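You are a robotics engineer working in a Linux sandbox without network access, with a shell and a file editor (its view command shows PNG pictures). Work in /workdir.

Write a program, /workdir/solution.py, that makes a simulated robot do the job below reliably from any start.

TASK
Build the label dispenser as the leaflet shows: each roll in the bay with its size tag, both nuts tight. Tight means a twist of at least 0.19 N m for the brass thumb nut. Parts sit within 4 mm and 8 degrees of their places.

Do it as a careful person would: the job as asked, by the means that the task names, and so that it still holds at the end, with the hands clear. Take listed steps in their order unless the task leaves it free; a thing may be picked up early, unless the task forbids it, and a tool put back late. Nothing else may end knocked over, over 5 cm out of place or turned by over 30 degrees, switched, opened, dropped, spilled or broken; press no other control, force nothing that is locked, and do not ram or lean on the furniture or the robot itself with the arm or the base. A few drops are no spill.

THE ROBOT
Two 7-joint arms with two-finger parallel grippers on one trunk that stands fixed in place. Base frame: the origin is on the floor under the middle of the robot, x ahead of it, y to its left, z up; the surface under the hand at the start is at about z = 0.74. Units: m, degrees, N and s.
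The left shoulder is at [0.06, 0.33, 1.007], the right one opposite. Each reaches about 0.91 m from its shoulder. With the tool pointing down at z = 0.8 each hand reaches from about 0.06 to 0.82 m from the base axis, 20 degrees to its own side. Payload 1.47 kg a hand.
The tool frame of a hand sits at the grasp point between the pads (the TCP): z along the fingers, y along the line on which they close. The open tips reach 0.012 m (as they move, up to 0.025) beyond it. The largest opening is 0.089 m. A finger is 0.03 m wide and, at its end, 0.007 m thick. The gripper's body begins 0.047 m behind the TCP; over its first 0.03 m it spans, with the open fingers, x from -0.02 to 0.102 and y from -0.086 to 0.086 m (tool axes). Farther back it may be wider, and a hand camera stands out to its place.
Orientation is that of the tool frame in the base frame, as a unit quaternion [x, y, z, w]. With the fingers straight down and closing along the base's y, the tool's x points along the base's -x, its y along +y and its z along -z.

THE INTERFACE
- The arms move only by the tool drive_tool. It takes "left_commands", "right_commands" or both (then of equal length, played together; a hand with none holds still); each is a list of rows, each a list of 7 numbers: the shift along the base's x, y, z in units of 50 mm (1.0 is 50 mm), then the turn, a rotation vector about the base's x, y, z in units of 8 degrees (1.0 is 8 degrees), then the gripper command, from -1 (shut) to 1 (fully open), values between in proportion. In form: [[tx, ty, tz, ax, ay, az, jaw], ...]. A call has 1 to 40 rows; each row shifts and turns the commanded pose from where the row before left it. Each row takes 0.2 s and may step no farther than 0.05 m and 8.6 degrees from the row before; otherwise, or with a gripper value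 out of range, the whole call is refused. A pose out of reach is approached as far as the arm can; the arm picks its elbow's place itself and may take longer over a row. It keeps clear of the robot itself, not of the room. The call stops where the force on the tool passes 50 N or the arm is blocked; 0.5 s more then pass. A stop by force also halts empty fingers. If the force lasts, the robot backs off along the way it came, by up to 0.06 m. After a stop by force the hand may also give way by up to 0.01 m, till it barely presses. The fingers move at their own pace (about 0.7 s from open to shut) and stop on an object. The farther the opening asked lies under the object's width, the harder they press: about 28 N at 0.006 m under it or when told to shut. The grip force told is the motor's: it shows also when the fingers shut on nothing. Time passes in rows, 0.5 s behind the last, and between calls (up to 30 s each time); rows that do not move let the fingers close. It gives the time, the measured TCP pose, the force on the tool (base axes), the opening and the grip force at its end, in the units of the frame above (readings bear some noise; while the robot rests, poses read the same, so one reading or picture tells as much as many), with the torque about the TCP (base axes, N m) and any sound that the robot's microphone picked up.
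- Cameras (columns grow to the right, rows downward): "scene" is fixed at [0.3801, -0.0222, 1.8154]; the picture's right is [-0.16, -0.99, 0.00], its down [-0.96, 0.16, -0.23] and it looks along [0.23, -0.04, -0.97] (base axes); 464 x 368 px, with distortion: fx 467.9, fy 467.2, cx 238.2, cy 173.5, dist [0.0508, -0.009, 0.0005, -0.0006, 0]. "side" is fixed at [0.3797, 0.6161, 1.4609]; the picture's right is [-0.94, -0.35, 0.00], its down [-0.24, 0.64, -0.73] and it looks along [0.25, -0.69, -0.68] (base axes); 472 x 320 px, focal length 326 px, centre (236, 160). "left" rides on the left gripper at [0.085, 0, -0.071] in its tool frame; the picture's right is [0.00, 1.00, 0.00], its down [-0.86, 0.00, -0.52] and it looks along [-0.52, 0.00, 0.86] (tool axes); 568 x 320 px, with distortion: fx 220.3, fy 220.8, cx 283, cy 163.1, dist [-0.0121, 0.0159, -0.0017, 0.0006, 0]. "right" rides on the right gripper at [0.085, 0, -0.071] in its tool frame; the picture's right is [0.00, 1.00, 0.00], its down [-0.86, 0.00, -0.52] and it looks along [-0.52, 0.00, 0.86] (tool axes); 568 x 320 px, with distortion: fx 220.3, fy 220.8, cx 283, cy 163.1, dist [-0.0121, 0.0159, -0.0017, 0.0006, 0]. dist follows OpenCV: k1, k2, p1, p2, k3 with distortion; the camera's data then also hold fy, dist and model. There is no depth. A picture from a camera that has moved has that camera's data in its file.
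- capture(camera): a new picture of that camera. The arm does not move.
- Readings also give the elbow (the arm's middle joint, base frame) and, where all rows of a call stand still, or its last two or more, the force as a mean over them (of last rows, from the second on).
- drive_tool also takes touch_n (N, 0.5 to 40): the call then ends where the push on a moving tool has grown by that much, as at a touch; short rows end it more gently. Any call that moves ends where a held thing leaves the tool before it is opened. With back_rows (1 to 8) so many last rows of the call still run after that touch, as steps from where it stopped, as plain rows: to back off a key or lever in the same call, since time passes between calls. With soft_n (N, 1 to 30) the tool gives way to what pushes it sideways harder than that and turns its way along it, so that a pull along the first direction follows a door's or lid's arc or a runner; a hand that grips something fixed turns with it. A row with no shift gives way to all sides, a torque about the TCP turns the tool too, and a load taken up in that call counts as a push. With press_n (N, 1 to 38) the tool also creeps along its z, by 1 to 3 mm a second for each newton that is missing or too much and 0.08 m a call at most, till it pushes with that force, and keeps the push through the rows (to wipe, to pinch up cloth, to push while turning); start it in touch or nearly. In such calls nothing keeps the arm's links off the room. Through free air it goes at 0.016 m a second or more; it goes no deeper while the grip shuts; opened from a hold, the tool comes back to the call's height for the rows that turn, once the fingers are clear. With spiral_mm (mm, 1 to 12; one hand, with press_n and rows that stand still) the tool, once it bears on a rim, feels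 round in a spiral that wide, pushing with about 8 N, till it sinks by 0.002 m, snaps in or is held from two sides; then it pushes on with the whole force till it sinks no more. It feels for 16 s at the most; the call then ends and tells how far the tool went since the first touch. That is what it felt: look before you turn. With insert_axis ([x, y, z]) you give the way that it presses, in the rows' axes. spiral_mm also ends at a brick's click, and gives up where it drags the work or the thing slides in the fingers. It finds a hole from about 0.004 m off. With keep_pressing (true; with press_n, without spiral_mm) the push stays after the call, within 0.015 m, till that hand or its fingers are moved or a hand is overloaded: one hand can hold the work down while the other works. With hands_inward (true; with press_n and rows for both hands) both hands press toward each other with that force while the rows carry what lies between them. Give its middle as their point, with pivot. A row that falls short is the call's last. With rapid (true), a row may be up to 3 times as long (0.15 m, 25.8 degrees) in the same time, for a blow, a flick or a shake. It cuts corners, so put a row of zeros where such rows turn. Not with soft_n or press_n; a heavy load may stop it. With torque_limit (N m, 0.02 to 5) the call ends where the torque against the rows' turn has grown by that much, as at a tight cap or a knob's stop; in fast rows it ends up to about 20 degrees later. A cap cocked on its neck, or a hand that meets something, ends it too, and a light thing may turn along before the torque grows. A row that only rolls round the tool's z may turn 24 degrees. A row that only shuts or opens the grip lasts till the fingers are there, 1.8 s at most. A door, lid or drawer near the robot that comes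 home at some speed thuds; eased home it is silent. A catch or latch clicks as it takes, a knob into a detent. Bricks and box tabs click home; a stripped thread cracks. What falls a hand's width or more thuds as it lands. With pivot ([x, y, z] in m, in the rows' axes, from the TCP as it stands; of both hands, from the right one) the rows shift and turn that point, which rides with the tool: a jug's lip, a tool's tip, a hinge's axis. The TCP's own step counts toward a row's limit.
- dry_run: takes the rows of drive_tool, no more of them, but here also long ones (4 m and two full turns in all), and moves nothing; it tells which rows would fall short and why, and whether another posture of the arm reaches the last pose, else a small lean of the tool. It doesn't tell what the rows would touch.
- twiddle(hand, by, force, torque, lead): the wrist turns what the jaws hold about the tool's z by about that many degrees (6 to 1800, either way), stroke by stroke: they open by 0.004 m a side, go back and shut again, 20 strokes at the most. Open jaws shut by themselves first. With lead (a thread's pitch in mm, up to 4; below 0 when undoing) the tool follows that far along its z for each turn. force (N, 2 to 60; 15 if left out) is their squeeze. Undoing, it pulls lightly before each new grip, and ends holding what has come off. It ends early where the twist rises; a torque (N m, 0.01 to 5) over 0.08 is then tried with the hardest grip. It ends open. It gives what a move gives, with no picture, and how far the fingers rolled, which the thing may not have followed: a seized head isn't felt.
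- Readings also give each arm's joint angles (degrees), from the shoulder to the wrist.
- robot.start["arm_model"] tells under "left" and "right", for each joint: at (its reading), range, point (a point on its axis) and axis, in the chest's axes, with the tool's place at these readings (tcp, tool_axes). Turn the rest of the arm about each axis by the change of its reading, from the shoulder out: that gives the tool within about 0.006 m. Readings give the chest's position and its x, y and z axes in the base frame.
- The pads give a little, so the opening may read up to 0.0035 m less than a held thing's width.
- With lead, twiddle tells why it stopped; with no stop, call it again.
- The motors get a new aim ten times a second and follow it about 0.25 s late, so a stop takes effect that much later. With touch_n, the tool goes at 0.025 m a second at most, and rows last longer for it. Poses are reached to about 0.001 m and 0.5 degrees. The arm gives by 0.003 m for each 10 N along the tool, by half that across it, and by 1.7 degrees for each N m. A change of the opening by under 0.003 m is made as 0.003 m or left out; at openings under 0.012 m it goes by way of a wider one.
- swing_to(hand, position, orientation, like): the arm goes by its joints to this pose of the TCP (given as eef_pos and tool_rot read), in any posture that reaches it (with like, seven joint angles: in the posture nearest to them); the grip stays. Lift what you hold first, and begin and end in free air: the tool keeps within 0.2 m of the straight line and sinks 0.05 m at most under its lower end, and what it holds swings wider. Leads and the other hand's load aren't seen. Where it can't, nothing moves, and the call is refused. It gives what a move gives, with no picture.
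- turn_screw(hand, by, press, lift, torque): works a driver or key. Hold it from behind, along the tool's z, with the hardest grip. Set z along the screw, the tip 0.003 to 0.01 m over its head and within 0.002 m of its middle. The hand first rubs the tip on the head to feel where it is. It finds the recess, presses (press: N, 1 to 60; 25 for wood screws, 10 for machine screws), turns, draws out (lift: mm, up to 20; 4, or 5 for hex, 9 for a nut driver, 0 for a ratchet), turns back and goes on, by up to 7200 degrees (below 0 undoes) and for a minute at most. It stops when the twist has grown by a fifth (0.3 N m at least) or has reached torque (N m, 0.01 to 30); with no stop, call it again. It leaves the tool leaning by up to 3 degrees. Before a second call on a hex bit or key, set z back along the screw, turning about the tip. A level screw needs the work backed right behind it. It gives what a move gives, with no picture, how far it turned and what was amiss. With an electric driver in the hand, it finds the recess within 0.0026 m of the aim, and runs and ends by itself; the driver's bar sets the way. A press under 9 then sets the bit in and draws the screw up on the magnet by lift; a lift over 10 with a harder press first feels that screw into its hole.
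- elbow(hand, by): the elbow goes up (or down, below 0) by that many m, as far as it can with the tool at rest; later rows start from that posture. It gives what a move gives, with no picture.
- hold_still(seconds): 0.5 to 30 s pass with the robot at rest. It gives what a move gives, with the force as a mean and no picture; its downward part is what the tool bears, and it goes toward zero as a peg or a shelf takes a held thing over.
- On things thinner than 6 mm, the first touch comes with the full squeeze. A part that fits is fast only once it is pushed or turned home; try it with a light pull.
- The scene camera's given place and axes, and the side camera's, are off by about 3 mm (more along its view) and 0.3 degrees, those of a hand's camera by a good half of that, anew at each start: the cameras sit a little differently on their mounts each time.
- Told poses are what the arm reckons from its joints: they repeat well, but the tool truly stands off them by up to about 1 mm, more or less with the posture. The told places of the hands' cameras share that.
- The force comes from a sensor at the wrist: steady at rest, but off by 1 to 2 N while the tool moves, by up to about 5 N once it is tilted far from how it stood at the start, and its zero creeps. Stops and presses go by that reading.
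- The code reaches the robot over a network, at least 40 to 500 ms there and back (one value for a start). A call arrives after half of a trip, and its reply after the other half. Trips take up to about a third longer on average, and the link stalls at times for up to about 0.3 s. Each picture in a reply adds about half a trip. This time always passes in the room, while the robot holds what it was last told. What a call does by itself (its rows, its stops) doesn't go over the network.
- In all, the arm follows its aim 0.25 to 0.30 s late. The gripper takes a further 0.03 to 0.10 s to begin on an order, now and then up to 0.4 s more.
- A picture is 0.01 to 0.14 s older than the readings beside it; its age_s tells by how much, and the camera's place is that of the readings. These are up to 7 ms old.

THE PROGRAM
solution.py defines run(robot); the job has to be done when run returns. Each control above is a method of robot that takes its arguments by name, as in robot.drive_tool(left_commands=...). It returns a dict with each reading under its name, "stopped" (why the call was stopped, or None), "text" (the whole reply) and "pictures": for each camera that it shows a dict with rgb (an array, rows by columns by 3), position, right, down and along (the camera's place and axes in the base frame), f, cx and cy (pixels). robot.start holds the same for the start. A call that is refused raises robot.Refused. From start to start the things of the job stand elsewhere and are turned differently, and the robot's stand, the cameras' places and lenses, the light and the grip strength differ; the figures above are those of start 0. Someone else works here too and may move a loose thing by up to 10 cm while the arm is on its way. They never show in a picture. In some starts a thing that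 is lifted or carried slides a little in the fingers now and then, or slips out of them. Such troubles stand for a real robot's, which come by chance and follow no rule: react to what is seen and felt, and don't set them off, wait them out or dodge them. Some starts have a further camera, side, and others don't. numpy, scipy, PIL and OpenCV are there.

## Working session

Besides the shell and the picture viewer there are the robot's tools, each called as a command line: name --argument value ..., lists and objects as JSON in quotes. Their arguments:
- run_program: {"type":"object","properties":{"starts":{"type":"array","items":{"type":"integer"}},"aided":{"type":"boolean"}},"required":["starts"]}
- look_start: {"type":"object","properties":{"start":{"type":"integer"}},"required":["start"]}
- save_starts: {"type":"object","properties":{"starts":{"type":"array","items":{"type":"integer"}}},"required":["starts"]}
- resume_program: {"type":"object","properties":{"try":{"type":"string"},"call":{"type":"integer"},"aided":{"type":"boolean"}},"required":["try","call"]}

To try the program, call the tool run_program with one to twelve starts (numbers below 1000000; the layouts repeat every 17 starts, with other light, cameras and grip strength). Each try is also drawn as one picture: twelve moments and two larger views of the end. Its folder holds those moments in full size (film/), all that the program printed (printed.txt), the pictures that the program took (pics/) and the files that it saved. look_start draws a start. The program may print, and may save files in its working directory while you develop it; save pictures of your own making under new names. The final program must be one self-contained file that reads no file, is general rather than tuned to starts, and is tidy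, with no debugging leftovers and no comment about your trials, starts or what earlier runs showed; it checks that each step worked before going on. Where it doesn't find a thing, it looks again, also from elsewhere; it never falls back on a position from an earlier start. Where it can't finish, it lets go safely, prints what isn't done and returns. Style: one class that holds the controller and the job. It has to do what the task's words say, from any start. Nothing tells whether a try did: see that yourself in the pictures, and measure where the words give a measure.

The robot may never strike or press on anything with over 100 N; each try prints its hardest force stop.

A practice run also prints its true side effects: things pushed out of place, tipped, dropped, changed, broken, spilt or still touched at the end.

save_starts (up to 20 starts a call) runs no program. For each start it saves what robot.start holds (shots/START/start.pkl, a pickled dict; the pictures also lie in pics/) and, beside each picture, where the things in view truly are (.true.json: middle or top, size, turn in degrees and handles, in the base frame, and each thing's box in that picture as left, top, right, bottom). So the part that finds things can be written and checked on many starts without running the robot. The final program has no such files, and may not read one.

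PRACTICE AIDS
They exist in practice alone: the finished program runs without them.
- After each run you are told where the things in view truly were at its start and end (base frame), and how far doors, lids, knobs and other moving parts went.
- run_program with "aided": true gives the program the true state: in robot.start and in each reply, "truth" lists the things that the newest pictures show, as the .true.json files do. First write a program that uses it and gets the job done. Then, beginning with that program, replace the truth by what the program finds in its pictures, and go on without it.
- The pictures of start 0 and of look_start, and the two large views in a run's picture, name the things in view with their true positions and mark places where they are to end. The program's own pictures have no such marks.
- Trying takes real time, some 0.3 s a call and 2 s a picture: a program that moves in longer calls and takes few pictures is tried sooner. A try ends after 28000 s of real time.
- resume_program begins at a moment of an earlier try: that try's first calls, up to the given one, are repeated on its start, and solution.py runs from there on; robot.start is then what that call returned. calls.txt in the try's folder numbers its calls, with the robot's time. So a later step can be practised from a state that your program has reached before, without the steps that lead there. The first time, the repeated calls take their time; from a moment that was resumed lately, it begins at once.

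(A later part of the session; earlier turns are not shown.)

View /workdir/v/d123.png

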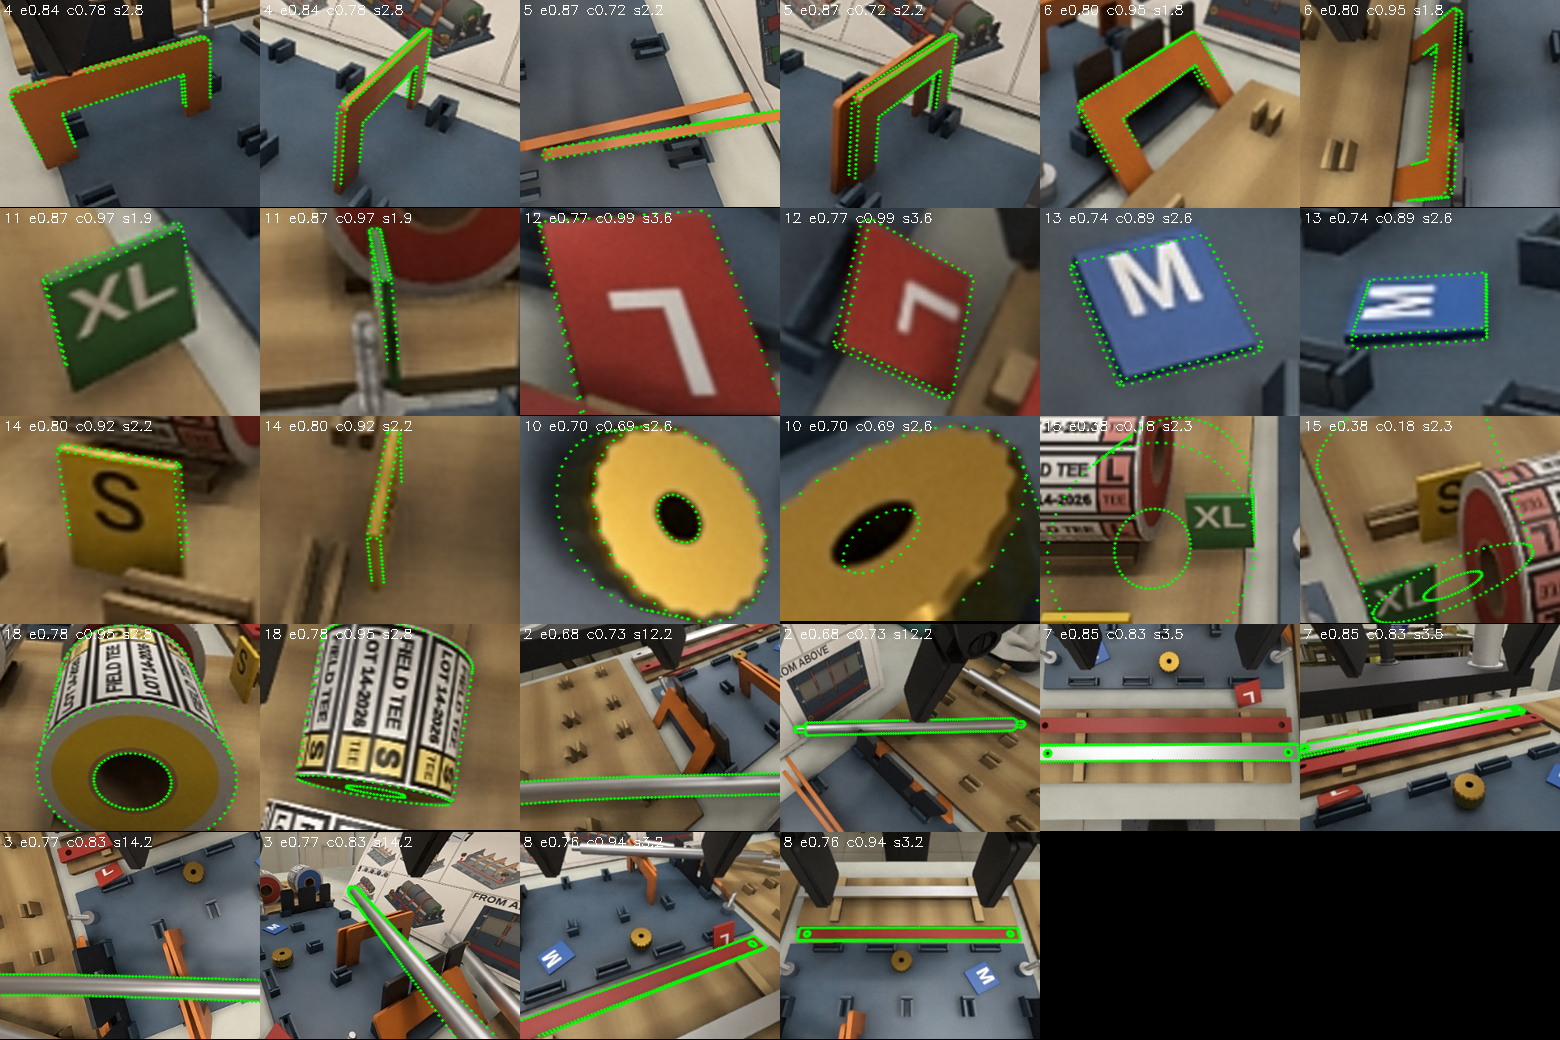

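```bash
cd /workdir && ls && wc -l src/*.py && cat build.sh && ./build.sh && python -c "import ast;ast.parse(open('solution.py').read())" && wc -l solution.py
```

```text
__pycache__
build.sh
col.pkl
dd
dev.py
dropdata.py
ed.py
fit1.pkl
fit2.pkl
geo.py
lib0.py
mkresume.py
o1
o2
pfit.py
pics
runs
sheet.py
shots
sol_019.py
solution.py
src
src_bak020
start0
t1.py
t10.py
t11.py
t12.py
t13.py
t14.py
t2.py
t20.py
t21.py
t22.py
t23.py
t23f.py
t24.py
t25.py
t26.py
t27.py
t28.py
t29.py
t3.py
t30.py
t31.py
t32.py
t33.py
t34.py
t35.py
t36.py
t37.py
t38.py
t39.py
t4.py
t40.py
t41.py
t42.py
t43.py
t44.py
t45.py
t46.py
t47.py
t48.py
t49.py
t5.py
t50.py
t51.py
t52.py
t53.py
t6.py
t7.py
t8.py
t9.py
up.py
v
x_touch.py
   207 src/a_geom.py
    54 src/b_arm.py
   187 src/c_vision.py
   211 src/d_parts.py
   257 src/e_search.py
    62 src/f_ground.py
   232 src/g_motion.py
   258 src/h_look.py
   231 src/i_plan.py
   308 src/j_act.py
   124 src/k_job.py
     4 src/x_job.py
   100 src/z_dev.py
  2235 total
#!/bin/bash
cd /workdir; if [ "$1" = final ]; then cat src/[a-y]_*.py > solution.py; else cat src/[a-z]_*.py > solution.py; fi; python -m py_compile solution.py && wc -l solution.py
2235 solution.py
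2235 solution.py
```

```bash
cd /workdir && cat src/a_geom.py src/b_arm.py
```

```text
from functools import cache
from itertools import product
from types import SimpleNamespace as Record

import cv2
import numpy as np
from scipy.spatial.transform import Rotation

MM = 1e-3
DEG = np.pi / 180
X, Y, Z = np.eye(3)

# Colours are told apart in the plane of log(red / green) and log(green / blue).
# Each paint fills a sector of it: angles in degrees, then least and greatest distance from grey.
PAINTS = {'red': (-5, 33, .36, 2), 'orange': (34, 62, .6, 2), 'wood': (50, 70, .28, .58), 'brass': (62, 81, .58, 1.3),
          'yellow': (74, 92, .7, 2), 'green': (100, 148, .3, 2), 'blue': (200, 252, .29, 2)}
WOOD_HUE, TABLE_HUE = (.2, .37), (.02, .08)
COLOURS = [*PAINTS, 'black', 'dark', 'silver', 'print', 'tint', 'slate']


# ---------------------------------------------------------------- poses

def turn(axis, degrees):
    """Rotation matrix about a unit axis."""
    return cv2.Rodrigues(np.asarray(axis, float) * degrees * DEG)[0]


def pose(position=(0, 0, 0), rotation=None):
    T = np.eye(4)
    T[:3, 3] = position
    if rotation is not None:
        T[:3, :3] = rotation
    return T


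def inverse(T):
    return pose(-T[:3, :3].T @ T[:3, 3], T[:3, :3].T)


def apply(T, points):
    return np.asarray(points) @ T[:3, :3].T + T[:3, 3]


def twist(x):
    """Pose from a shift (m) and a rotation vector (rad)."""
    return pose(x[:3], cv2.Rodrigues(np.array(x[3:6], float))[0])


def nudged(T, x):
    """T shifted by x[:3] and turned about its own origin by x[3:], both in the outer frame."""
    return pose(T[:3, 3] + x[:3], cv2.Rodrigues(np.array(x[3:6], float))[0] @ T[:3, :3])


def shifted(T, shift):
    return pose(T[:3, 3] + shift, T[:3, :3])


def gap(A, B):
    """Shift and rotation vector that take pose A to pose B."""
    return np.r_[B[:3, 3] - A[:3, 3], Rotation.from_matrix(B[:3, :3] @ A[:3, :3].T).as_rotvec()]


def unit(v):
    return v / np.maximum(np.linalg.norm(v, axis=-1, keepdims=True), 1e-12)


def angle(a, b):
    return np.arccos(np.clip(unit(np.asarray(a, float)) @ unit(np.asarray(b, float)), -1, 1)) / DEG


# ---------------------------------------------------------------- solid models (given in mm)

def prism(axis, outline, low, high):
    """Convex piece: an outline in the two other coordinates, drawn out along an axis."""
    outline = np.asarray(outline, float) * MM
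    others = [i for i in range(3) if i != axis]
    ends = np.zeros((2, len(outline), 3))
    ends[:, :, others] = outline
    ends[:, :, axis] = np.array([[low], [high]]) * MM
    along = np.eye(3)[axis]
    normals = unit(np.cross(np.roll(ends[0], -1, 0) - ends[0], along))
    normals *= np.sign(((ends[0] - ends[0].mean(0)) * normals).sum(1))[:, None]
    planes = np.vstack([np.c_[normals, (normals * ends[0]).sum(1)],
                        np.r_[-along, -low * MM], np.r_[along, high * MM]])
    lines = [(a, b) for ring in ends for a, b in zip(ring, np.roll(ring, -1, 0))]
    return Record(planes=planes, lines=lines + list(zip(*ends)), ends=ends, round=None)


def box(x, y, z):
    return prism(2, [(x[0], y[0]), (x[1], y[0]), (x[1], y[1]), (x[0], y[1])], *z)


def cylinder(axis, radius, low, high, centre=(0, 0)):
    a = np.arange(20) * np.pi / 10
    piece = prism(axis, np.c_[np.cos(a), np.sin(a)] * radius + centre, low, high)
    piece.lines = []
    piece.round = Record(ends=piece.ends.mean(1), radius=radius * MM, axis=axis)
    return piece


def circle(axis, centre, radius, step):
    """Points and tangents of a circle about a coordinate axis."""
    n = max(16, int(2 * np.pi * radius / step))
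    a = (np.arange(n) + .5)[:, None] * 2 * np.pi / n
    u, v = np.delete(np.eye(3), axis, 0)
    return centre + radius * (np.cos(a) * u + np.sin(a) * v), np.cos(a) * v - np.sin(a) * u


def spaced(a, b, step):
    n = max(1, int(round(np.linalg.norm(b - a) / step)))
    return a + (b - a) * (np.arange(n)[:, None] + .5) / n


def spread_out(points, count):
    """Indices of up to count points, each as far as can be from those before it."""
    chosen, distance = [], np.linalg.norm(points - points.mean(0), axis=1) + 1
    for _ in range(min(count, len(points))):
        chosen.append(distance.argmax())
        distance = np.minimum(distance, np.linalg.norm(points - points[chosen[-1]], axis=1))
    return chosen


def depth(model, points):
    """How far points lie outside a model; below zero inside. Never more than the true distance."""
    heights = points @ model.planes[:, :3].T - model.planes[:, 3]
    return np.maximum.reduceat(heights, model.first, 1).min(1)


def solid(pieces, holes=(), step=3.):
    """A union of convex pieces, with sample points on its edges and faces.

    holes: (axis, centre, radius) of rims that show in pictures only."""
    step *= MM
    model = Record(planes=np.vstack([p.planes for p in pieces]), step=step,
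                   first=np.cumsum([0] + [len(p.planes) for p in pieces[:-1]]),
                   rounds=[p.round for p in pieces if p.round], pieces=pieces,
                   corners=np.vstack([p.ends.reshape(-1, 3) for p in pieces]))
    points, tangents, skin, normals = [], [], [], []
    for piece in pieces:
        for a, b in piece.lines:
            if np.linalg.norm(b - a) > .6 * step:
                points.append(spaced(a, b, step))
                tangents.append(np.tile(unit(b - a), (len(points[-1]), 1)))
        for end in piece.round.ends if piece.round else ():
            p, t = circle(piece.round.axis, end, piece.round.radius, step)
            points.append(p)
            tangents.append(t)
        low, high = piece.ends
        for a, b, plane in zip(low, np.roll(low, -1, 0), piece.planes):
            side = spaced(a, b, 1.5 * step)[:, None] + spaced(0 * a, high[0] - low[0], 1.5 * step)
            skin.append(side.reshape(-1, 3))
            normals.append(np.tile(plane[:3], (len(skin[-1]), 1)))
        for ring, plane in zip(piece.ends, piece.planes[-2:]):
            ticks = [spaced(*np.array([[a], [b]]), 1.5 * step)[:, 0] for a, b in zip(ring.min(0), ring.max(0))]
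            grid = np.stack(np.meshgrid(*ticks), -1).reshape(-1, 3)
            skin.append(grid[(grid @ piece.planes[:-2, :3].T < piece.planes[:-2, 3]).all(1)])
            normals.append(np.tile(plane[:3], (len(skin[-1]), 1)))
    points, tangents, skin, normals = map(np.vstack, (points, tangents, skin, normals))

    # Seams between flush pieces are no edges: exactly half of a small ring round them is inside.
    u = unit(np.cross(tangents, np.eye(3)[np.abs(tangents).argmin(1)]))
    v = np.cross(tangents, u)
    inside = sum(depth(model, points + .3 * MM * (np.cos(a) * u + np.sin(a) * v)) < 1e-9
                 for a in (np.arange(16) + .5) * np.pi / 8)
    keep = (inside != 8) & (inside < 15)
    rims = [circle(axis, np.array(centre) * MM, radius * MM, step / 2) for axis, centre, radius in holes]
    model.points = np.vstack([points[keep]] + [p for p, _ in rims])
    model.tangents = np.vstack([tangents[keep]] + [t for _, t in rims])
    bare = depth(model, skin + .3 * MM * normals) > 0
    for axis, centre, radius in holes:
        bare &= np.linalg.norm(skin - np.array(centre) * MM, axis=1) > (radius + 1) * MM
    model.skin, model.normals = skin[bare], normals[bare]
    model.radius = np.linalg.norm(model.corners, axis=1).max()
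    return model


def contour(model, eye):
    """Edge points and tangents of a model, with the sides of its cylinders as seen from eye."""
    points, tangents = [model.points], [model.tangents]
    for c in model.rounds:
        axis = np.eye(3)[c.axis]
        out = (eye - c.ends[0]) * (1 - axis)
        ratio = c.radius / max(np.linalg.norm(out), 1e-9)
        if ratio < .9:
            for sign in (-1, 1):
                rim = c.radius * (ratio * unit(out) + sign * np.sqrt(1 - ratio ** 2) * np.cross(axis, unit(out)))
                points.append(spaced(*c.ends, model.step) + rim)
                tangents.append(np.tile(axis, (len(points[-1]), 1)))
    return np.vstack(points), np.vstack(tangents)


def blocked(model, eye, points, grow=-.15 * MM):
    """Which lines of sight from eye to points pass through the model, grown by a margin."""
    rays = points - eye
    along = np.clip(-(rays @ eye) / (rays ** 2).sum(1), 0, 1)
    near = np.flatnonzero(np.linalg.norm(eye + along[:, None] * rays, axis=1) < model.radius + 2 * abs(grow))
    result = np.zeros(len(points), bool)
    room = np.float32(model.planes[:, 3] + grow - model.planes[:, :3] @ eye)
    for first in range(0, len(near), 1000):
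        some = near[first:first + 1000]
        rate = np.float32(rays[some] @ model.planes[:, :3].T)
        rate[np.abs(rate) < 1e-12] = 1e-12
        t = room / rate
        enter = np.maximum.reduceat(np.where(rate < 0, t, 0), model.first, 1)
        leave = np.minimum.reduceat(np.where(rate > 0, t, 1), model.first, 1)
        result[some] = (np.maximum(enter, 0) < np.minimum(leave, 1)).any(1)
    return result


# ---------------------------------------------------------------- arm kinematics

def make_arm(model, chest):
    """An arm's joint axes in the base frame, with the joint ranges that leave room for small moves."""
    limits = np.array(model['range']) + [8, -8]
    limits[3, 0] = 42
    return Record(at=np.array(model['at']), points=apply(chest, model['point']), limits=limits,
                  axes=unit(np.array(model['axis']) @ chest[:3, :3].T),
                  tool=chest @ pose(model['tcp'], Rotation.from_matrix(np.array(model['tool_axes']).T).as_matrix()))


def forward(arm, joints):
    """Tool poses, joint points and joint axes for rows of joint angles."""
    T = np.tile(np.eye(4), (len(joints), 1, 1))
    points, axes = [], []
    for point, axis, change in zip(arm.points, arm.axes, (joints - arm.at).T * DEG):
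        points.append(T[:, :3, :3] @ point + T[:, :3, 3])
        axes.append(T[:, :3, :3] @ axis)
        K = np.cross(np.eye(3), axis)
        step = np.tile(np.eye(4), (len(joints), 1, 1))
        step[:, :3, :3] += np.sin(change)[:, None, None] * K + (1 - np.cos(change))[:, None, None] * (K @ K)
        step[:, :3, 3] = point - step[:, :3, :3] @ point
        T = T @ step
    return T @ arm.tool, np.stack(points, 1), np.stack(axes, 1)


def postures(arm, targets, roll=None):
    """Elbow-up joint angles for tool poses, and which of the poses they reach. roll: where the last joint stands now."""
    targets = np.reshape(targets, (-1, 4, 4))
    joints = np.tile([0., 0, 0, 115, 0, 65, 0], (len(targets), 1))
    tool = forward(arm, joints[:1])[0][0]
    wrist = targets[:, :3, 3] - .2 * targets[:, :3, 2] - arm.points[0]
    ahead = tool[:3, 3] - arm.points[0]
    joints[:, 0] = (np.arctan2(wrist[:, 1], wrist[:, 0]) - np.arctan2(ahead[1], ahead[0])) / DEG * arm.axes[0, 2]
    free = [0, 1, 3, 4, 5, 6]
    for count in range(24):
        tools, points, axes = forward(arm, joints)
        rotation = Rotation.from_matrix(targets[:, :3, :3] @ np.swapaxes(tools[:, :3, :3], 1, 2)).as_rotvec()
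        if count < 2:
            joints[:, 6] += (rotation * axes[:, 6]).sum(1) / DEG
            continue
        error = np.c_[targets[:, :3, 3] - tools[:, :3, 3], .2 * rotation]
        J = np.concatenate([np.cross(axes, tools[:, None, :3, 3] - points), .2 * axes], 2)[:, free]
        step = np.linalg.solve(J @ np.swapaxes(J, 1, 2) + 1e-4 * np.eye(6), J @ error[..., None])[..., 0]
        joints[:, free] += step / np.maximum(1, np.abs(step).max(1, keepdims=True) / .4) / DEG
        joints[:, 6] = (joints[:, 6] + 180) % 360 - 180
        joints[:, :6] = np.clip(joints[:, :6], *arm.limits[:6].T)
    reached = np.linalg.norm(error, axis=1) < .5 * MM
    if roll is None:
        return joints, reached & (np.abs(joints[:, 6]) < arm.limits[6, 1])
    joints[:, 6] = (joints[:, 6] - roll + 180) % 360 - 180 + roll
    return joints, reached
```

```bash
cd /workdir && cat src/c_vision.py src/d_parts.py
```

```text
# ---------------------------------------------------------------- pictures

def camera_pose(picture):
    axes = np.array([picture['right'], picture['down'], picture['along']], float).T
    return pose(picture['position'], Rotation.from_matrix(axes).as_matrix())


def chroma(rgb):
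    """Brightness and the two log colour ratios of each pixel."""
    smooth = cv2.GaussianBlur(np.asarray(rgb, np.float32), (0, 0), .7)
    logs = np.log(smooth + 8)
    return smooth.mean(2), logs[..., :2] - logs[..., 1:]


def colour_cast(picture):
    """The camera's colour cast: the one that makes both the trays' and the table's hues commonest."""
    bright, ratios = chroma(picture['rgb'])
    counts = np.histogram2d(*ratios[(bright > 50) & (bright < 235)].T, [np.arange(-.305, .8, .01)] * 2)[0]
    counts = cv2.GaussianBlur(counts, (0, 0), 2.5)
    casts = np.array(list(product(range(-12, 13), repeat=2)))
    score = -(casts ** 2).sum(1) / 60
    for hue in (WOOD_HUE, TABLE_HUE):
        score += np.log(counts[tuple((casts + np.round(np.multiply(hue, 100)).astype(int) + 30).T)] + 1)
    return casts[score.argmax()] / 100


def colour_maps(rgb, cast):
    """For each of COLOURS, how well each pixel matches it, from 0 to 255."""
    def step(value):
        return 1 / (1 + np.exp(-np.clip(value, -20, 20)))

    bright, ratios = chroma(rgb)
    ratios = ratios - np.float32(cast)
    a, b = ratios[..., 0], ratios[..., 1]
    strength, maps = np.hypot(a, b), {}
    for name, (first, last, least, most) in PAINTS.items():
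        after, before = (b * np.cos(k * DEG) - a * np.sin(k * DEG) for k in (first, last))
        within = np.minimum(np.minimum(after, -before), most - strength)
        maps[name] = step(np.minimum(within, strength - least) / .015)
        if name == 'blue':  # it fades in the shade, where it comes near the colour of the base
            maps[name] = np.maximum(step(np.minimum(within, strength - least * np.clip(.45 + bright / 150, 0, 1)) / .015),
                                    .5 * step(np.minimum(within + .03, strength - .4 * least) / .015))
    grey = np.hypot(a - .03, b - .03)
    logs = np.log(np.asarray(rgb, np.float32).mean(2) + 20)
    spread = np.sqrt(np.maximum(cv2.blur(logs * logs, (7, 7)) - cv2.blur(logs, (7, 7)) ** 2, 0))
    maps['black'] = step((45 - bright) / 5) * step((.36 - grey) / .03) * step((a + b + .24) / .03)
    maps['dark'] = np.maximum(maps['black'], step((100 - bright) / 6) * step((.15 - grey) / .03) * step((a + b + .05) / .02))
    maps['silver'] = (step((bright - 48) / 6) * step((.2 - grey) / .03) * step((a + .04) / .015) *
                      step((cv2.GaussianBlur(a - b, (0, 0), 1) + .045 + .1 * np.maximum(b - .08, 0)) / .008))
    maps['print'] = cv2.blur(step((spread - .11) / .025) * step((.22 - grey) / .04) * step((bright - 30) / 6), (3, 3))
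    maps['tint'] = cv2.dilate(step((grey - .2) / .03) * (1 - maps['wood']), np.ones((3, 3)))
    maps['slate'] = step((.01 - a - b) / .02) * step((a + b + .65) / .05) * step((.2 - np.abs(a - b)) / .03)
    for name in ('red', 'brass', 'yellow', 'green', 'blue'):  # blur eats into small patches
        maps[name] = cv2.dilate(maps[name], cv2.getStructuringElement(cv2.MORPH_CROSS, (3, 3)))
    return np.array([maps[name] * 255 for name in COLOURS], np.uint8)


def make_view(picture, cast=(0, 0)):
    """A picture with its lens, its told pose, its colour classes and its colour gradients."""
    rgb = np.asarray(picture['rgb'], np.float32)
    tone = cv2.transform(cv2.GaussianBlur(rgb, (0, 0), .6),
                         np.array([[.33, .34, .33], [1., -1., 0], [.5, .5, -1.]], np.float32))
    level = cv2.GaussianBlur(tone[..., 0] + 25, (0, 0), 4)[..., None]
    return Record(told=camera_pose(picture), pose=camera_pose(picture), blockers=[], weights=np.ones(3, np.float32),
                  focal=np.array([picture['f'], picture.get('fy', picture['f'])]),
                  centre=np.array([picture['cx'], picture['cy']]),
                  dist=np.asarray(picture.get('dist', np.zeros(5)), float),
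                  size=np.array(rgb.shape[1::-1]), colours=colour_maps(rgb, cast),
                  slope=[cv2.Sobel(tone, cv2.CV_32F, *d, scale=1 / 8) / level for d in ((1, 0), (0, 1))])


def dulled(view):
    """A view in which colour counts for more than brightness, for things with highlights."""
    return Record(**{**vars(view), 'weights': np.float32([.3, 1.5, 1.5])})


def project(view, points):
    """Pixels of points given in the camera's frame; far outside the picture if they are not in front."""
    z = points[..., 2]
    x, y = points[..., 0] / np.maximum(z, 1e-3), points[..., 1] / np.maximum(z, 1e-3)
    k1, k2, p1, p2, k3 = view.dist
    r2 = np.minimum(x * x + y * y, 4.)
    gain = 1 + r2 * (k1 + r2 * (k2 + r2 * k3))
    pixels = np.stack([x * gain + 2 * p1 * x * y + p2 * (r2 + 2 * x * x),
                       y * gain + p1 * (r2 + 2 * y * y) + 2 * p2 * x * y], -1) * view.focal + view.centre
    return np.where((z > .01)[..., None], np.clip(pixels, -9999, 9999), -9999)


def sight_lines(view, pixels):
    """Directions (base frame) in which pixels look."""
    lens = np.array([[view.focal[0], 0, view.centre[0]], [0, view.focal[1], view.centre[1]], [0, 0, 1]])
    flat = cv2.undistortPoints(pixels.reshape(-1, 1, 2).astype(np.float64), lens, view.dist)[:, 0]
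    return unit(np.c_[flat, np.ones(len(flat))]) @ view.pose[:3, :3].T


def in_picture(view, pixels, border=3):
    return ((pixels >= border) & (pixels <= view.size - 1 - border)).all(-1)


def sample(image, pixels):
    """Bilinear values of an image at an array of pixels."""
    flat = pixels.reshape(-1, 2).astype(np.float32)
    rows = max(1, -(-len(flat) // 4096))
    grid = np.resize(flat, (rows * min(4096, max(1, len(flat))), 2)).reshape(rows, -1, 2)
    values = cv2.remap(image, grid, None, cv2.INTER_LINEAR, borderMode=cv2.BORDER_REPLICATE)
    return values.reshape(grid.shape[0] * grid.shape[1], -1)[:len(flat)].reshape(pixels.shape[:-1] + image.shape[2:])


def in_sight(view, points, others):
    """Which points (base frame) the picture shows, given (model, pose, margin) of what may hide them."""
    seen = in_picture(view, project(view, apply(inverse(view.pose), points)))
    for model, T, grow in list(others) + view.blockers:
        back = inverse(T)
        seen[seen] = ~blocked(model, apply(back, view.pose[:3, 3]), apply(back, points[seen]), grow)
    return seen


def visible_edges(view, model, T, others=(), every=1):
    """The model's edge points and tangents (its own frame) that a view shows."""
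    eye = apply(inverse(T), view.pose[:3, 3])
    points, tangents = (a[::every] for a in contour(model, eye))
    keep = np.linalg.norm(np.cross(unit(points - eye), tangents), axis=1) > .25
    heights = points @ T[2, :3] + T[2, 3]
    if np.ptp(heights) > 28 * MM and not model.rounds:  # the foot of an upright plate may be in a holder
        keep &= heights > view.table + 15 * MM
    keep[keep] = in_sight(view, apply(T, points[keep]), [(model, T, -.15 * MM), *others])
    return points[keep], tangents[keep]


def edge_lines(view, T, points, tangents):
    """Pixels and picture normals of edge points; T (one or many) takes them into the camera's frame."""
    R, p = np.swapaxes(T[..., :3, :3], -1, -2), T[..., None, :3, 3]
    pixels = project(view, points @ R + p)
    along = unit(project(view, (points + .5 * MM * tangents) @ R + p) - pixels)
    return pixels, along[..., ::-1] * [-1, 1]


def contrast(view, pixels, normals):
    """Colour gradient along the normals."""
    return (sample(view.slope[0], pixels) * normals[..., :1] + sample(view.slope[1], pixels) * normals[..., 1:]) * view.weights


def match_edges(view, pixels, normals, reach):
    """Offset of the likeliest picture edge along each normal, and a weight for it."""
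    steps = np.arange(-np.ceil(2 * reach + 1), np.ceil(2 * reach + 1) + .1, .5)
    line = pixels[:, None] + steps[:, None] * normals[:, None]
    side = 1.2 * normals[:, None, ::-1] * [1, -1]
    profile = np.linalg.norm(sum(contrast(view, line + k * side, normals[:, None]) for k in (-1, 0, 1)) / 3, axis=2)
    left, mid, right = profile[:, :-2], profile[:, 1:-1], profile[:, 2:]
    offsets = steps[1:-1] + .25 * (left - right) / np.minimum(left - 2 * mid + right, -1e-9)
    strength = mid ** 2 / (mid ** 2 + .05 ** 2) * ((mid > left) & (mid >= right) & (mid > .012))
    best = (strength * np.exp(-.5 * (steps[1:-1] / reach) ** 2)).argmax(1)
    rows = np.arange(len(pixels))
    weight = strength[rows, best] * in_picture(view, pixels)
    return np.where(weight > 0, offsets[rows, best], 0), weight


def align(terms, transforms, spread, reaches=(2.5, 2, 1.5, 1.2, 1, .8, .7, .7)):
    """Robust Gauss-Newton fit of model edges to picture edges.

    terms: (view, points, tangents); transforms(x) gives each term's camera-from-model pose;
    spread: prior standard deviations of x about zero. Returns x, its covariance, and for
    each term the share of points that found their edge."""
    spread = np.asarray(spread, float)
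    x = np.zeros(len(spread))
    for reach in reaches:
        now = transforms(x)
        moved = [transforms(x + d) for d in np.diag(spread * 1e-3)]
        H, g, support = np.eye(len(x)), -x / spread, []
        for k, (view, points, tangents) in enumerate(terms):
            if not len(points):
                support.append(0.)
                continue
            pixels, normals = edge_lines(view, now[k], points, tangents)
            offset, weight = match_edges(view, pixels, normals, reach)
            support.append(np.mean((weight > .15) & (np.abs(offset) < 1)))
            J = np.zeros((len(points), len(x)))
            for j, other in enumerate(moved):
                if not np.array_equal(other[k], now[k]):
                    J[:, j] = ((project(view, apply(other[k], points)) - pixels) * normals).sum(1) * 1e3
            weight = weight / (1 + (offset / reach) ** 2) ** 2
            H += J.T @ (J * weight[:, None])
            g += J.T @ (offset * weight)
        x = x + np.linalg.solve(H, g) * spread
    return x, np.linalg.inv(H) * np.outer(spread, spread), support


# ---------------------------------------------------------------- the kit (sizes in mm)

DIRECTIONS = np.array([[np.sqrt(1 - z * z) * np.cos(2.4 * k), np.sqrt(1 - z * z) * np.sin(2.4 * k), z]
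                       for k, z in enumerate(np.linspace(-.99, .99, 100))])


def both(low, high):
    """A span and its mirror image."""
    return (low, high), (-high, -low)


def mirrored(outline):
    return outline, [(-a, b) for a, b in outline]


def make_base():
    pieces = [box((-94.6, 94.6), (-154.6, 154.6), (0, 8))]
    for y in (-134, -67, 0, 67, 134):
        pieces += [box(np.add(x, 33), np.add(w, y), (8, 21)) for x in both(39, 55) for w in both(3.5, 6.3)]
        pieces += [box(np.add(x, 33), (y - 6.3, y + 6.3), (8, 21)) for x in both(57.1, 59.6)]
    for y in (-100.5, -33.5, 33.5, 100.5):
        pieces += [box(np.add(x, -85.3), (y - 15.6, y + 15.6), (8, 15)) for x in both(3, 5.1)]
        pieces += [box((-90.4, -80.2), np.add(w, y), (8, 15)) for w in both(16.7, 18.6)]
    for y in (-140, 140):
        pieces += [cylinder(2, 8, 8, 20, (-57, y)), cylinder(2, 3, 20, 44.5, (-57, y))]
    return make_kind('base', solid(pieces, step=4), 'slate', [np.eye(3)], [np.eye(3)], None, entry=0)


def grips(anchors, closing, width, depths, offsets=(0,), cost=0.):
    """Tool poses in a part's frame that shut along an axis on anchor points, from all sides.

    The anchor lies so deep behind the fingertips and so far off the pads' middle; the
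    first of each choice is the best."""
    poses, costs = [], []
    for (i, anchor), (j, deep), offset, sign, a in product(
            enumerate(anchors), enumerate(depths), offsets, (1, -1), range(0, 360, 15)):
        z = turn(closing, a) @ np.roll(closing, 1)
        R = np.c_[np.cross(sign * closing, z), sign * closing, z]
        poses.append(pose((np.array(anchor) - R @ [offset, 0, fingertip(width) - deep]) * MM, R))
        costs.append(cost + .4 * i + .5 * j + .06 * abs(offset))
    return Record(poses=np.array(poses), costs=np.array(costs), widths=np.full(len(poses), width))


def joined(records):
    return Record(**{name: np.concatenate([vars(record)[name] for record in records]) for name in vars(records[0])})


def make_aspects(model, colours, colour):
    """For each of DIRECTIONS, the part's area and probes that show from there.

    Two in three lie on the part and carry its colours; every third lies just outside its outline."""
    margin = min(2 * MM + .05 * model.radius, 6 * MM)
    points, wanted, areas = [], [], []
    for d in DIRECTIONS:
        flat = np.eye(3) - np.outer(d, d)
        facing = model.normals @ d
        on = np.flatnonzero((facing > min(.2, facing[colours >= 0].max() - .01)) & (colours >= 0))
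        on = on[::len(on) // 400 + 1]
        hidden = blocked(model, d, model.skin[on])
        on = on[hidden <= hidden.all()]
        on = np.resize(on[spread_out(model.skin[on] @ flat, 64)], (32, 2))
        edges, tangents = contour(model, d)
        side = margin * unit(np.cross(tangents, d))
        off = np.vstack([edges + side, edges - side])[::len(edges) // 200 * 2 + 1]
        off = off[~blocked(model, d, 2 * off - d, .5 * margin)]
        off = off[np.resize(spread_out(off @ flat, 32), (32, 1))]
        points.append(np.concatenate([model.skin[on], off], 1).reshape(-1, 3))
        wanted.append(np.c_[colours[on], np.full(32, colour)].ravel())
        areas.append(np.maximum(facing, 0).sum() * (1.5 * model.step) ** 2)
    return Record(points=np.float32(points), colours=np.array(wanted), areas=np.array(areas))


def make_kind(name, model, colour, symmetries, rests, holds, entry, drop=0., paint=None):
    """rests: turns in which the part can lie, the way it is built in first. holds: its usual grips, then those for
    when it has fallen. entry: how far it is lowered between its neighbours. drop: how far above its seat it is let go."""
    colour = COLOURS.index(colour)
    colours = np.full(len(model.skin), colour)
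    if paint:
        colours = paint(model.skin / MM, model.normals, colours)
    chosen = np.random.default_rng(0).permutation(np.flatnonzero(colours >= 0))[:300]
    probes = Record(points=model.skin[chosen], normals=model.normals[chosen], colours=colours[chosen])
    return Record(name=name, model=model, colour=colour, probes=probes, aspects=make_aspects(model, colours, colour),
                  rests=rests, grips=holds and (holds[0], joined(holds)), width=holds and holds[0].widths[0], fallen=None,
                  symmetries=np.array([pose(rotation=R) for R in symmetries]), round=len(symmetries) > 8,
                  glossy=name == 'roller', threaded=name == 'nut', lettered=name.endswith('tag'),
                  entry=entry * MM, drop=drop * MM, length=np.eye(3)[np.ptp(model.corners, axis=0).argmax()])


def make_kit():
    """The parts in the leaflet's order, each with its seat in the frame of the base."""
    same, crosswise, level = np.eye(3), turn(Z, 90), turn(X, 90)
    half = [same, turn(Z, 180)]
    spin = [turn(Z, a) for a in range(0, 360, 15)]
    flat = [same, level, level.T]
    tooth = [(28.7, -9.4), (55, -9.4), (55, 24), (52, 27), (31.4, 27), (28.7, 20.3)]
    middle = [(-19.3, -9.4), (19.3, -9.4), (19.3, 20.3), (16.6, 27), (-16.6, 27), (-19.3, 20.3)]
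    bar = [(-55, 7.5), (55, 7.5), (55, 24), (52, 27), (-52, 27), (-55, 24)]
    notched = solid([box((-55, 55), (-2, 2), (-27, -9.4))] + [prism(1, edge, -2, 2) for edge in (middle, *mirrored(tooth))])
    holds = [grips([(0, 0, 10)], Y, 4, (12, 6)), grips([(42, 0, 15), (44, 0, -15), (0, 0, -17)], Y, 4, (10, 5), cost=.8),
             grips([(42, 0, 0), (0, 0, 0)], Z, 54, (2, 5), (0, 8, -8), cost=1)]
    cheek, lit = (make_kind('cheek', notched, colour, half, flat, holds, entry=13) for colour in ('black', 'dark'))
    cheek.fallen = lit  # its faces look grey once they are turned up to the light
    divider = make_kind(
        'divider', solid([prism(1, bar, -2, 2)] + [box(x, (-2, 2), (-27, 7.5)) for x in both(36.2, 55)]), 'orange', half, flat,
        [grips([(0, 0, 17)], Y, 4, (10, 6)), grips([(38, 0, 17), (45, 0, -14)], Y, 4, (10, 5), cost=.8),
         grips([(45, 0, 0)], Z, 54, (2, 5), (0, 7, -7), cost=1), grips([(12, 0, 17.2)], Z, 19, (2, 5), (0, 6, -6), cost=1),
         grips([(45.6, 0, -14)], X, 19, (2, 5), (0, 6, -6), cost=1.4)], entry=30)
    roller = make_kind(
        'roller', solid([cylinder(2, 8, -129.7, 129.7), cylinder(2, 3.8, -143, 143)]), 'silver',
        [a @ b for a in (same, turn(X, 180)) for b in spin], [level],
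        [grips([(0, 0, 0), (0, 0, 25)], Y, 16, (7,)), grips([(0, 0, z) for z in (0, 25, 50, 75)], Y, 16, (7, 3.5), cost=1)],
        entry=40)
    strip = solid([box((-152, 152), (-9, 9), (-2, 2))], [(2, (x, 0, z), 3.7) for x in (-140, 140) for z in (-2, 2)])
    spare = [grips([(x, 0, 0) for x in (0, 30, 60, 95, 130, 148)], Y, 18, (4.5, 2), cost=1),
             grips([(45, 0, 0), (90, 0, 0)], Z, 4, (7, 0), cost=1)]
    peel, brake = (make_kind(name, strip, colour, [a @ b for a in half for b in (same, turn(X, 180))], [same],
                             [grips([(0, 0, 0)], Y, 18, depths), *spare], entry=entry, drop=drop)
                   for name, colour, depths, entry, drop in (('silver strip', 'silver', (7, 4.5), 25, 0),
                                                             ('red strip', 'red', (4.5, 3), 16, 4)))
    nut = make_kind(
        'nut', solid([cylinder(2, 12.3, -3.15, 8.25), cylinder(2, 8.9, -8.25, -3.15)],
                     [(2, (0, 0, z), 3) for z in (-8.25, 8.25)], step=1.5), 'brass', spin, [same, level, turn(X, 180)],
        [grips([(0, 0, 2.5)], Y, 26, (4.5, 2), (0, 6, -6, 10.5, -10.5)), grips([(0, 0, 0)], Z, 16, (4, 0), (0, 10, -10), cost=1)],
        entry=9, drop=6)
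    seats = [(cheek, (33, y, 35), same) for y in (134, -134)]
    seats += [(roller, (x, 0, 30), level) for x in (57, 9)]
    seats += [(divider, (33, y, 35), same) for y in (67, 0, -67)]
    seats += [(peel, (-57, 0, 22), crosswise), (brake, (-57, 0, 27.2), crosswise)]
    seats += [(nut, (-57, y, 38.2), same) for y in (140, -140)]
    sizes = (('XL', 'green', 34, -100.5), ('L', 'red', 36, -33.5), ('M', 'blue', 38, 33.5), ('S', 'yellow', 32, 100.5))

    def lettered(points, normals, colours):
        return np.where((points[:, 2] < -8) | (np.abs(points[:, 0]) < 9) & (points[:, 2] < 12), -1, colours)

    holds = [grips([(0, 0, 8)], Y, 3, (8, 4)), grips([(0, 0, 0)], Y, 3, (0, -5, -9), (0, 10, -10), cost=.8)]
    holds += [grips([(0, 0, 0)], axis, width, (1.5, 5), (0, 8, -8, 14, -14, 19, -19), cost=1) for axis, width in ((X, 30), (Z, 32))]
    for size, colour, _, y in sizes:
        tag = make_kind(size + ' tag', solid([box((-14.9, 14.9), (-1.5, 1.5), (-16, 15.8))], step=2), colour,
                        half, flat, holds, entry=8, paint=lettered)
        seats.append((tag, (-85.5, y, 24), crosswise))
    for size, colour, r, y in sizes:
        def paint(points, normals, colours, r=r):
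            ring = np.abs(np.hypot(*points[:, :2].T) - (r + 11) / 2) < (r - 23) / 2
            printed = np.select([points[:, 2] < 10, points[:, 2] > 15], [COLOURS.index('print'), COLOURS.index('tint')], -1)
            return np.where(np.abs(normals[:, 2]) < .5, printed, np.where(ring, colours, -1))
        height = 30 + np.sqrt((r + 8) ** 2 - 24 ** 2)
        holds = [grips([(0, 0, 0)], Y, 2 * r, (9,)), grips([(0, 0, 0)], Y, 2 * r, (5,), (0, 12, -12, 24, -24), cost=1),
                 grips([(0, 0, 0)], Z, 58, (0, -14), cost=1)]
        roll = make_kind(size + ' roll', solid([cylinder(2, r, -29, 29)], [(2, (0, 0, z), 12.5) for z in (-29, 29)]),
                         colour, spin, [level, same, turn(X, 180)], holds, entry=62 - height + r, paint=paint)
        seats.append((roll, (33, y, height), level))
    return [Record(kind=kind, seat=pose(np.array(at) * MM, R)) for kind, at, R in seats]


# ---------------------------------------------------------------- the hand (sizes in mm, tool frame)

def fingertip(opening):
    """How far the fingertips reach beyond the grasp point."""
    return np.sqrt(55 ** 2 - (opening / 2 - 9) ** 2) - 29.9


def finger_outline(half_width, tip, chamfer, length):
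    side = [(half_width, tip - length), (half_width, tip - chamfer), (half_width - chamfer, tip)]
    return side + [(-x, z) for x, z in side[::-1]]


@cache
def hand_model(opening):
    """The gripper's solid, the part of it that its own camera sees, and points on fingers and body."""
    h, tip = opening / 2, fingertip(opening)
    fingers = [prism(1, finger_outline(16, tip, 2, 20), *y) for y in both(h, h + 7)]
    fingers += [box((-16, 16), y, (tip - 20, tip - 9)) for y in both(h, h + 8.5)]
    fingers += [box((-16, 16), y, (tip - 44, tip - 18.5)) for y in both(h, h + 12)]
    link = [(h + 4, tip - 40), (h + 18, tip - 40), (h + 42, tip - 60), (h + 42, -80), (min(h + 4, 12), -80),
            (min(h + 4, 12), -58)]
    palm = [prism(0, outline, -17, 17) for outline in mirrored(link)]
    palm += [box((-21, 27), (-50, 50), (-80, -47)), box((-48, 36), (-52, 52), (-150, -77))]
    rest = [box((64, 104), (-18, 18), (-95, -51)), box((20, 80), (-8, 8), (-135, -85)), cylinder(2, 48, -290, -150)]
    fine, coarse = solid(fingers, step=3.5), solid(palm + rest, step=11)
    return Record(whole=solid(fingers + palm + rest, step=30), seen=solid(fingers + palm, step=30),
                  fingers=np.vstack([fine.points, fine.skin]), body=np.vstack([coarse.points, coarse.skin]))


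def slides_on(model, tool, opening):
    """Whether a hand can come along its fingers to a pose, given in a part's frame, without meeting the part."""
    points = apply(inverse(tool), model.points)
    return depth(hand_model(opening).whole, np.vstack([points + back * Z for back in (0, .008, .016, .025)])).min() > 0


def hands_clear(first, first_width, second, second_width, spare=2.5 * MM):
    """Whether two hands with these grips on one part stay apart, also as they open and as either draws back."""
    one, two = (hand_model(int(np.clip(width + 12, 15, 89))) for width in (first_width, second_width))
    for near, far, T in ((one, two, inverse(first) @ second), (two, one, inverse(second) @ first)):
        for back in (0, .02, .05):
            for points, margin in ((far.fingers[::3], spare), (far.body[::2], spare + 5 * MM)):
                if depth(near.whole, apply(T, points - back * Z)).min() < margin:
                    return False
    return depth(hand_model(first_width).whole, apply(inverse(first) @ second, two.fingers[::3])).min() > spare


def fingertip_model(opening):
    """The fingers' ends as they show in the hand's own picture."""
    h, tip = opening / 2, fingertip(opening) - 1.75
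    return solid([prism(1, finger_outline(14.6, tip - .3, 1.8, 36), *y) for y in both(h, h + 1.5)] +
                 [prism(1, finger_outline(16.05, tip, 2, 36), *y) for y in both(h + 1.5, h + 6.5)], step=1.5)


# The leaflet leans back behind the base.
LEAFLET = solid([prism(1, [(115, 0), (380, 0), (380, 300)], -190, 210)], step=200)
```

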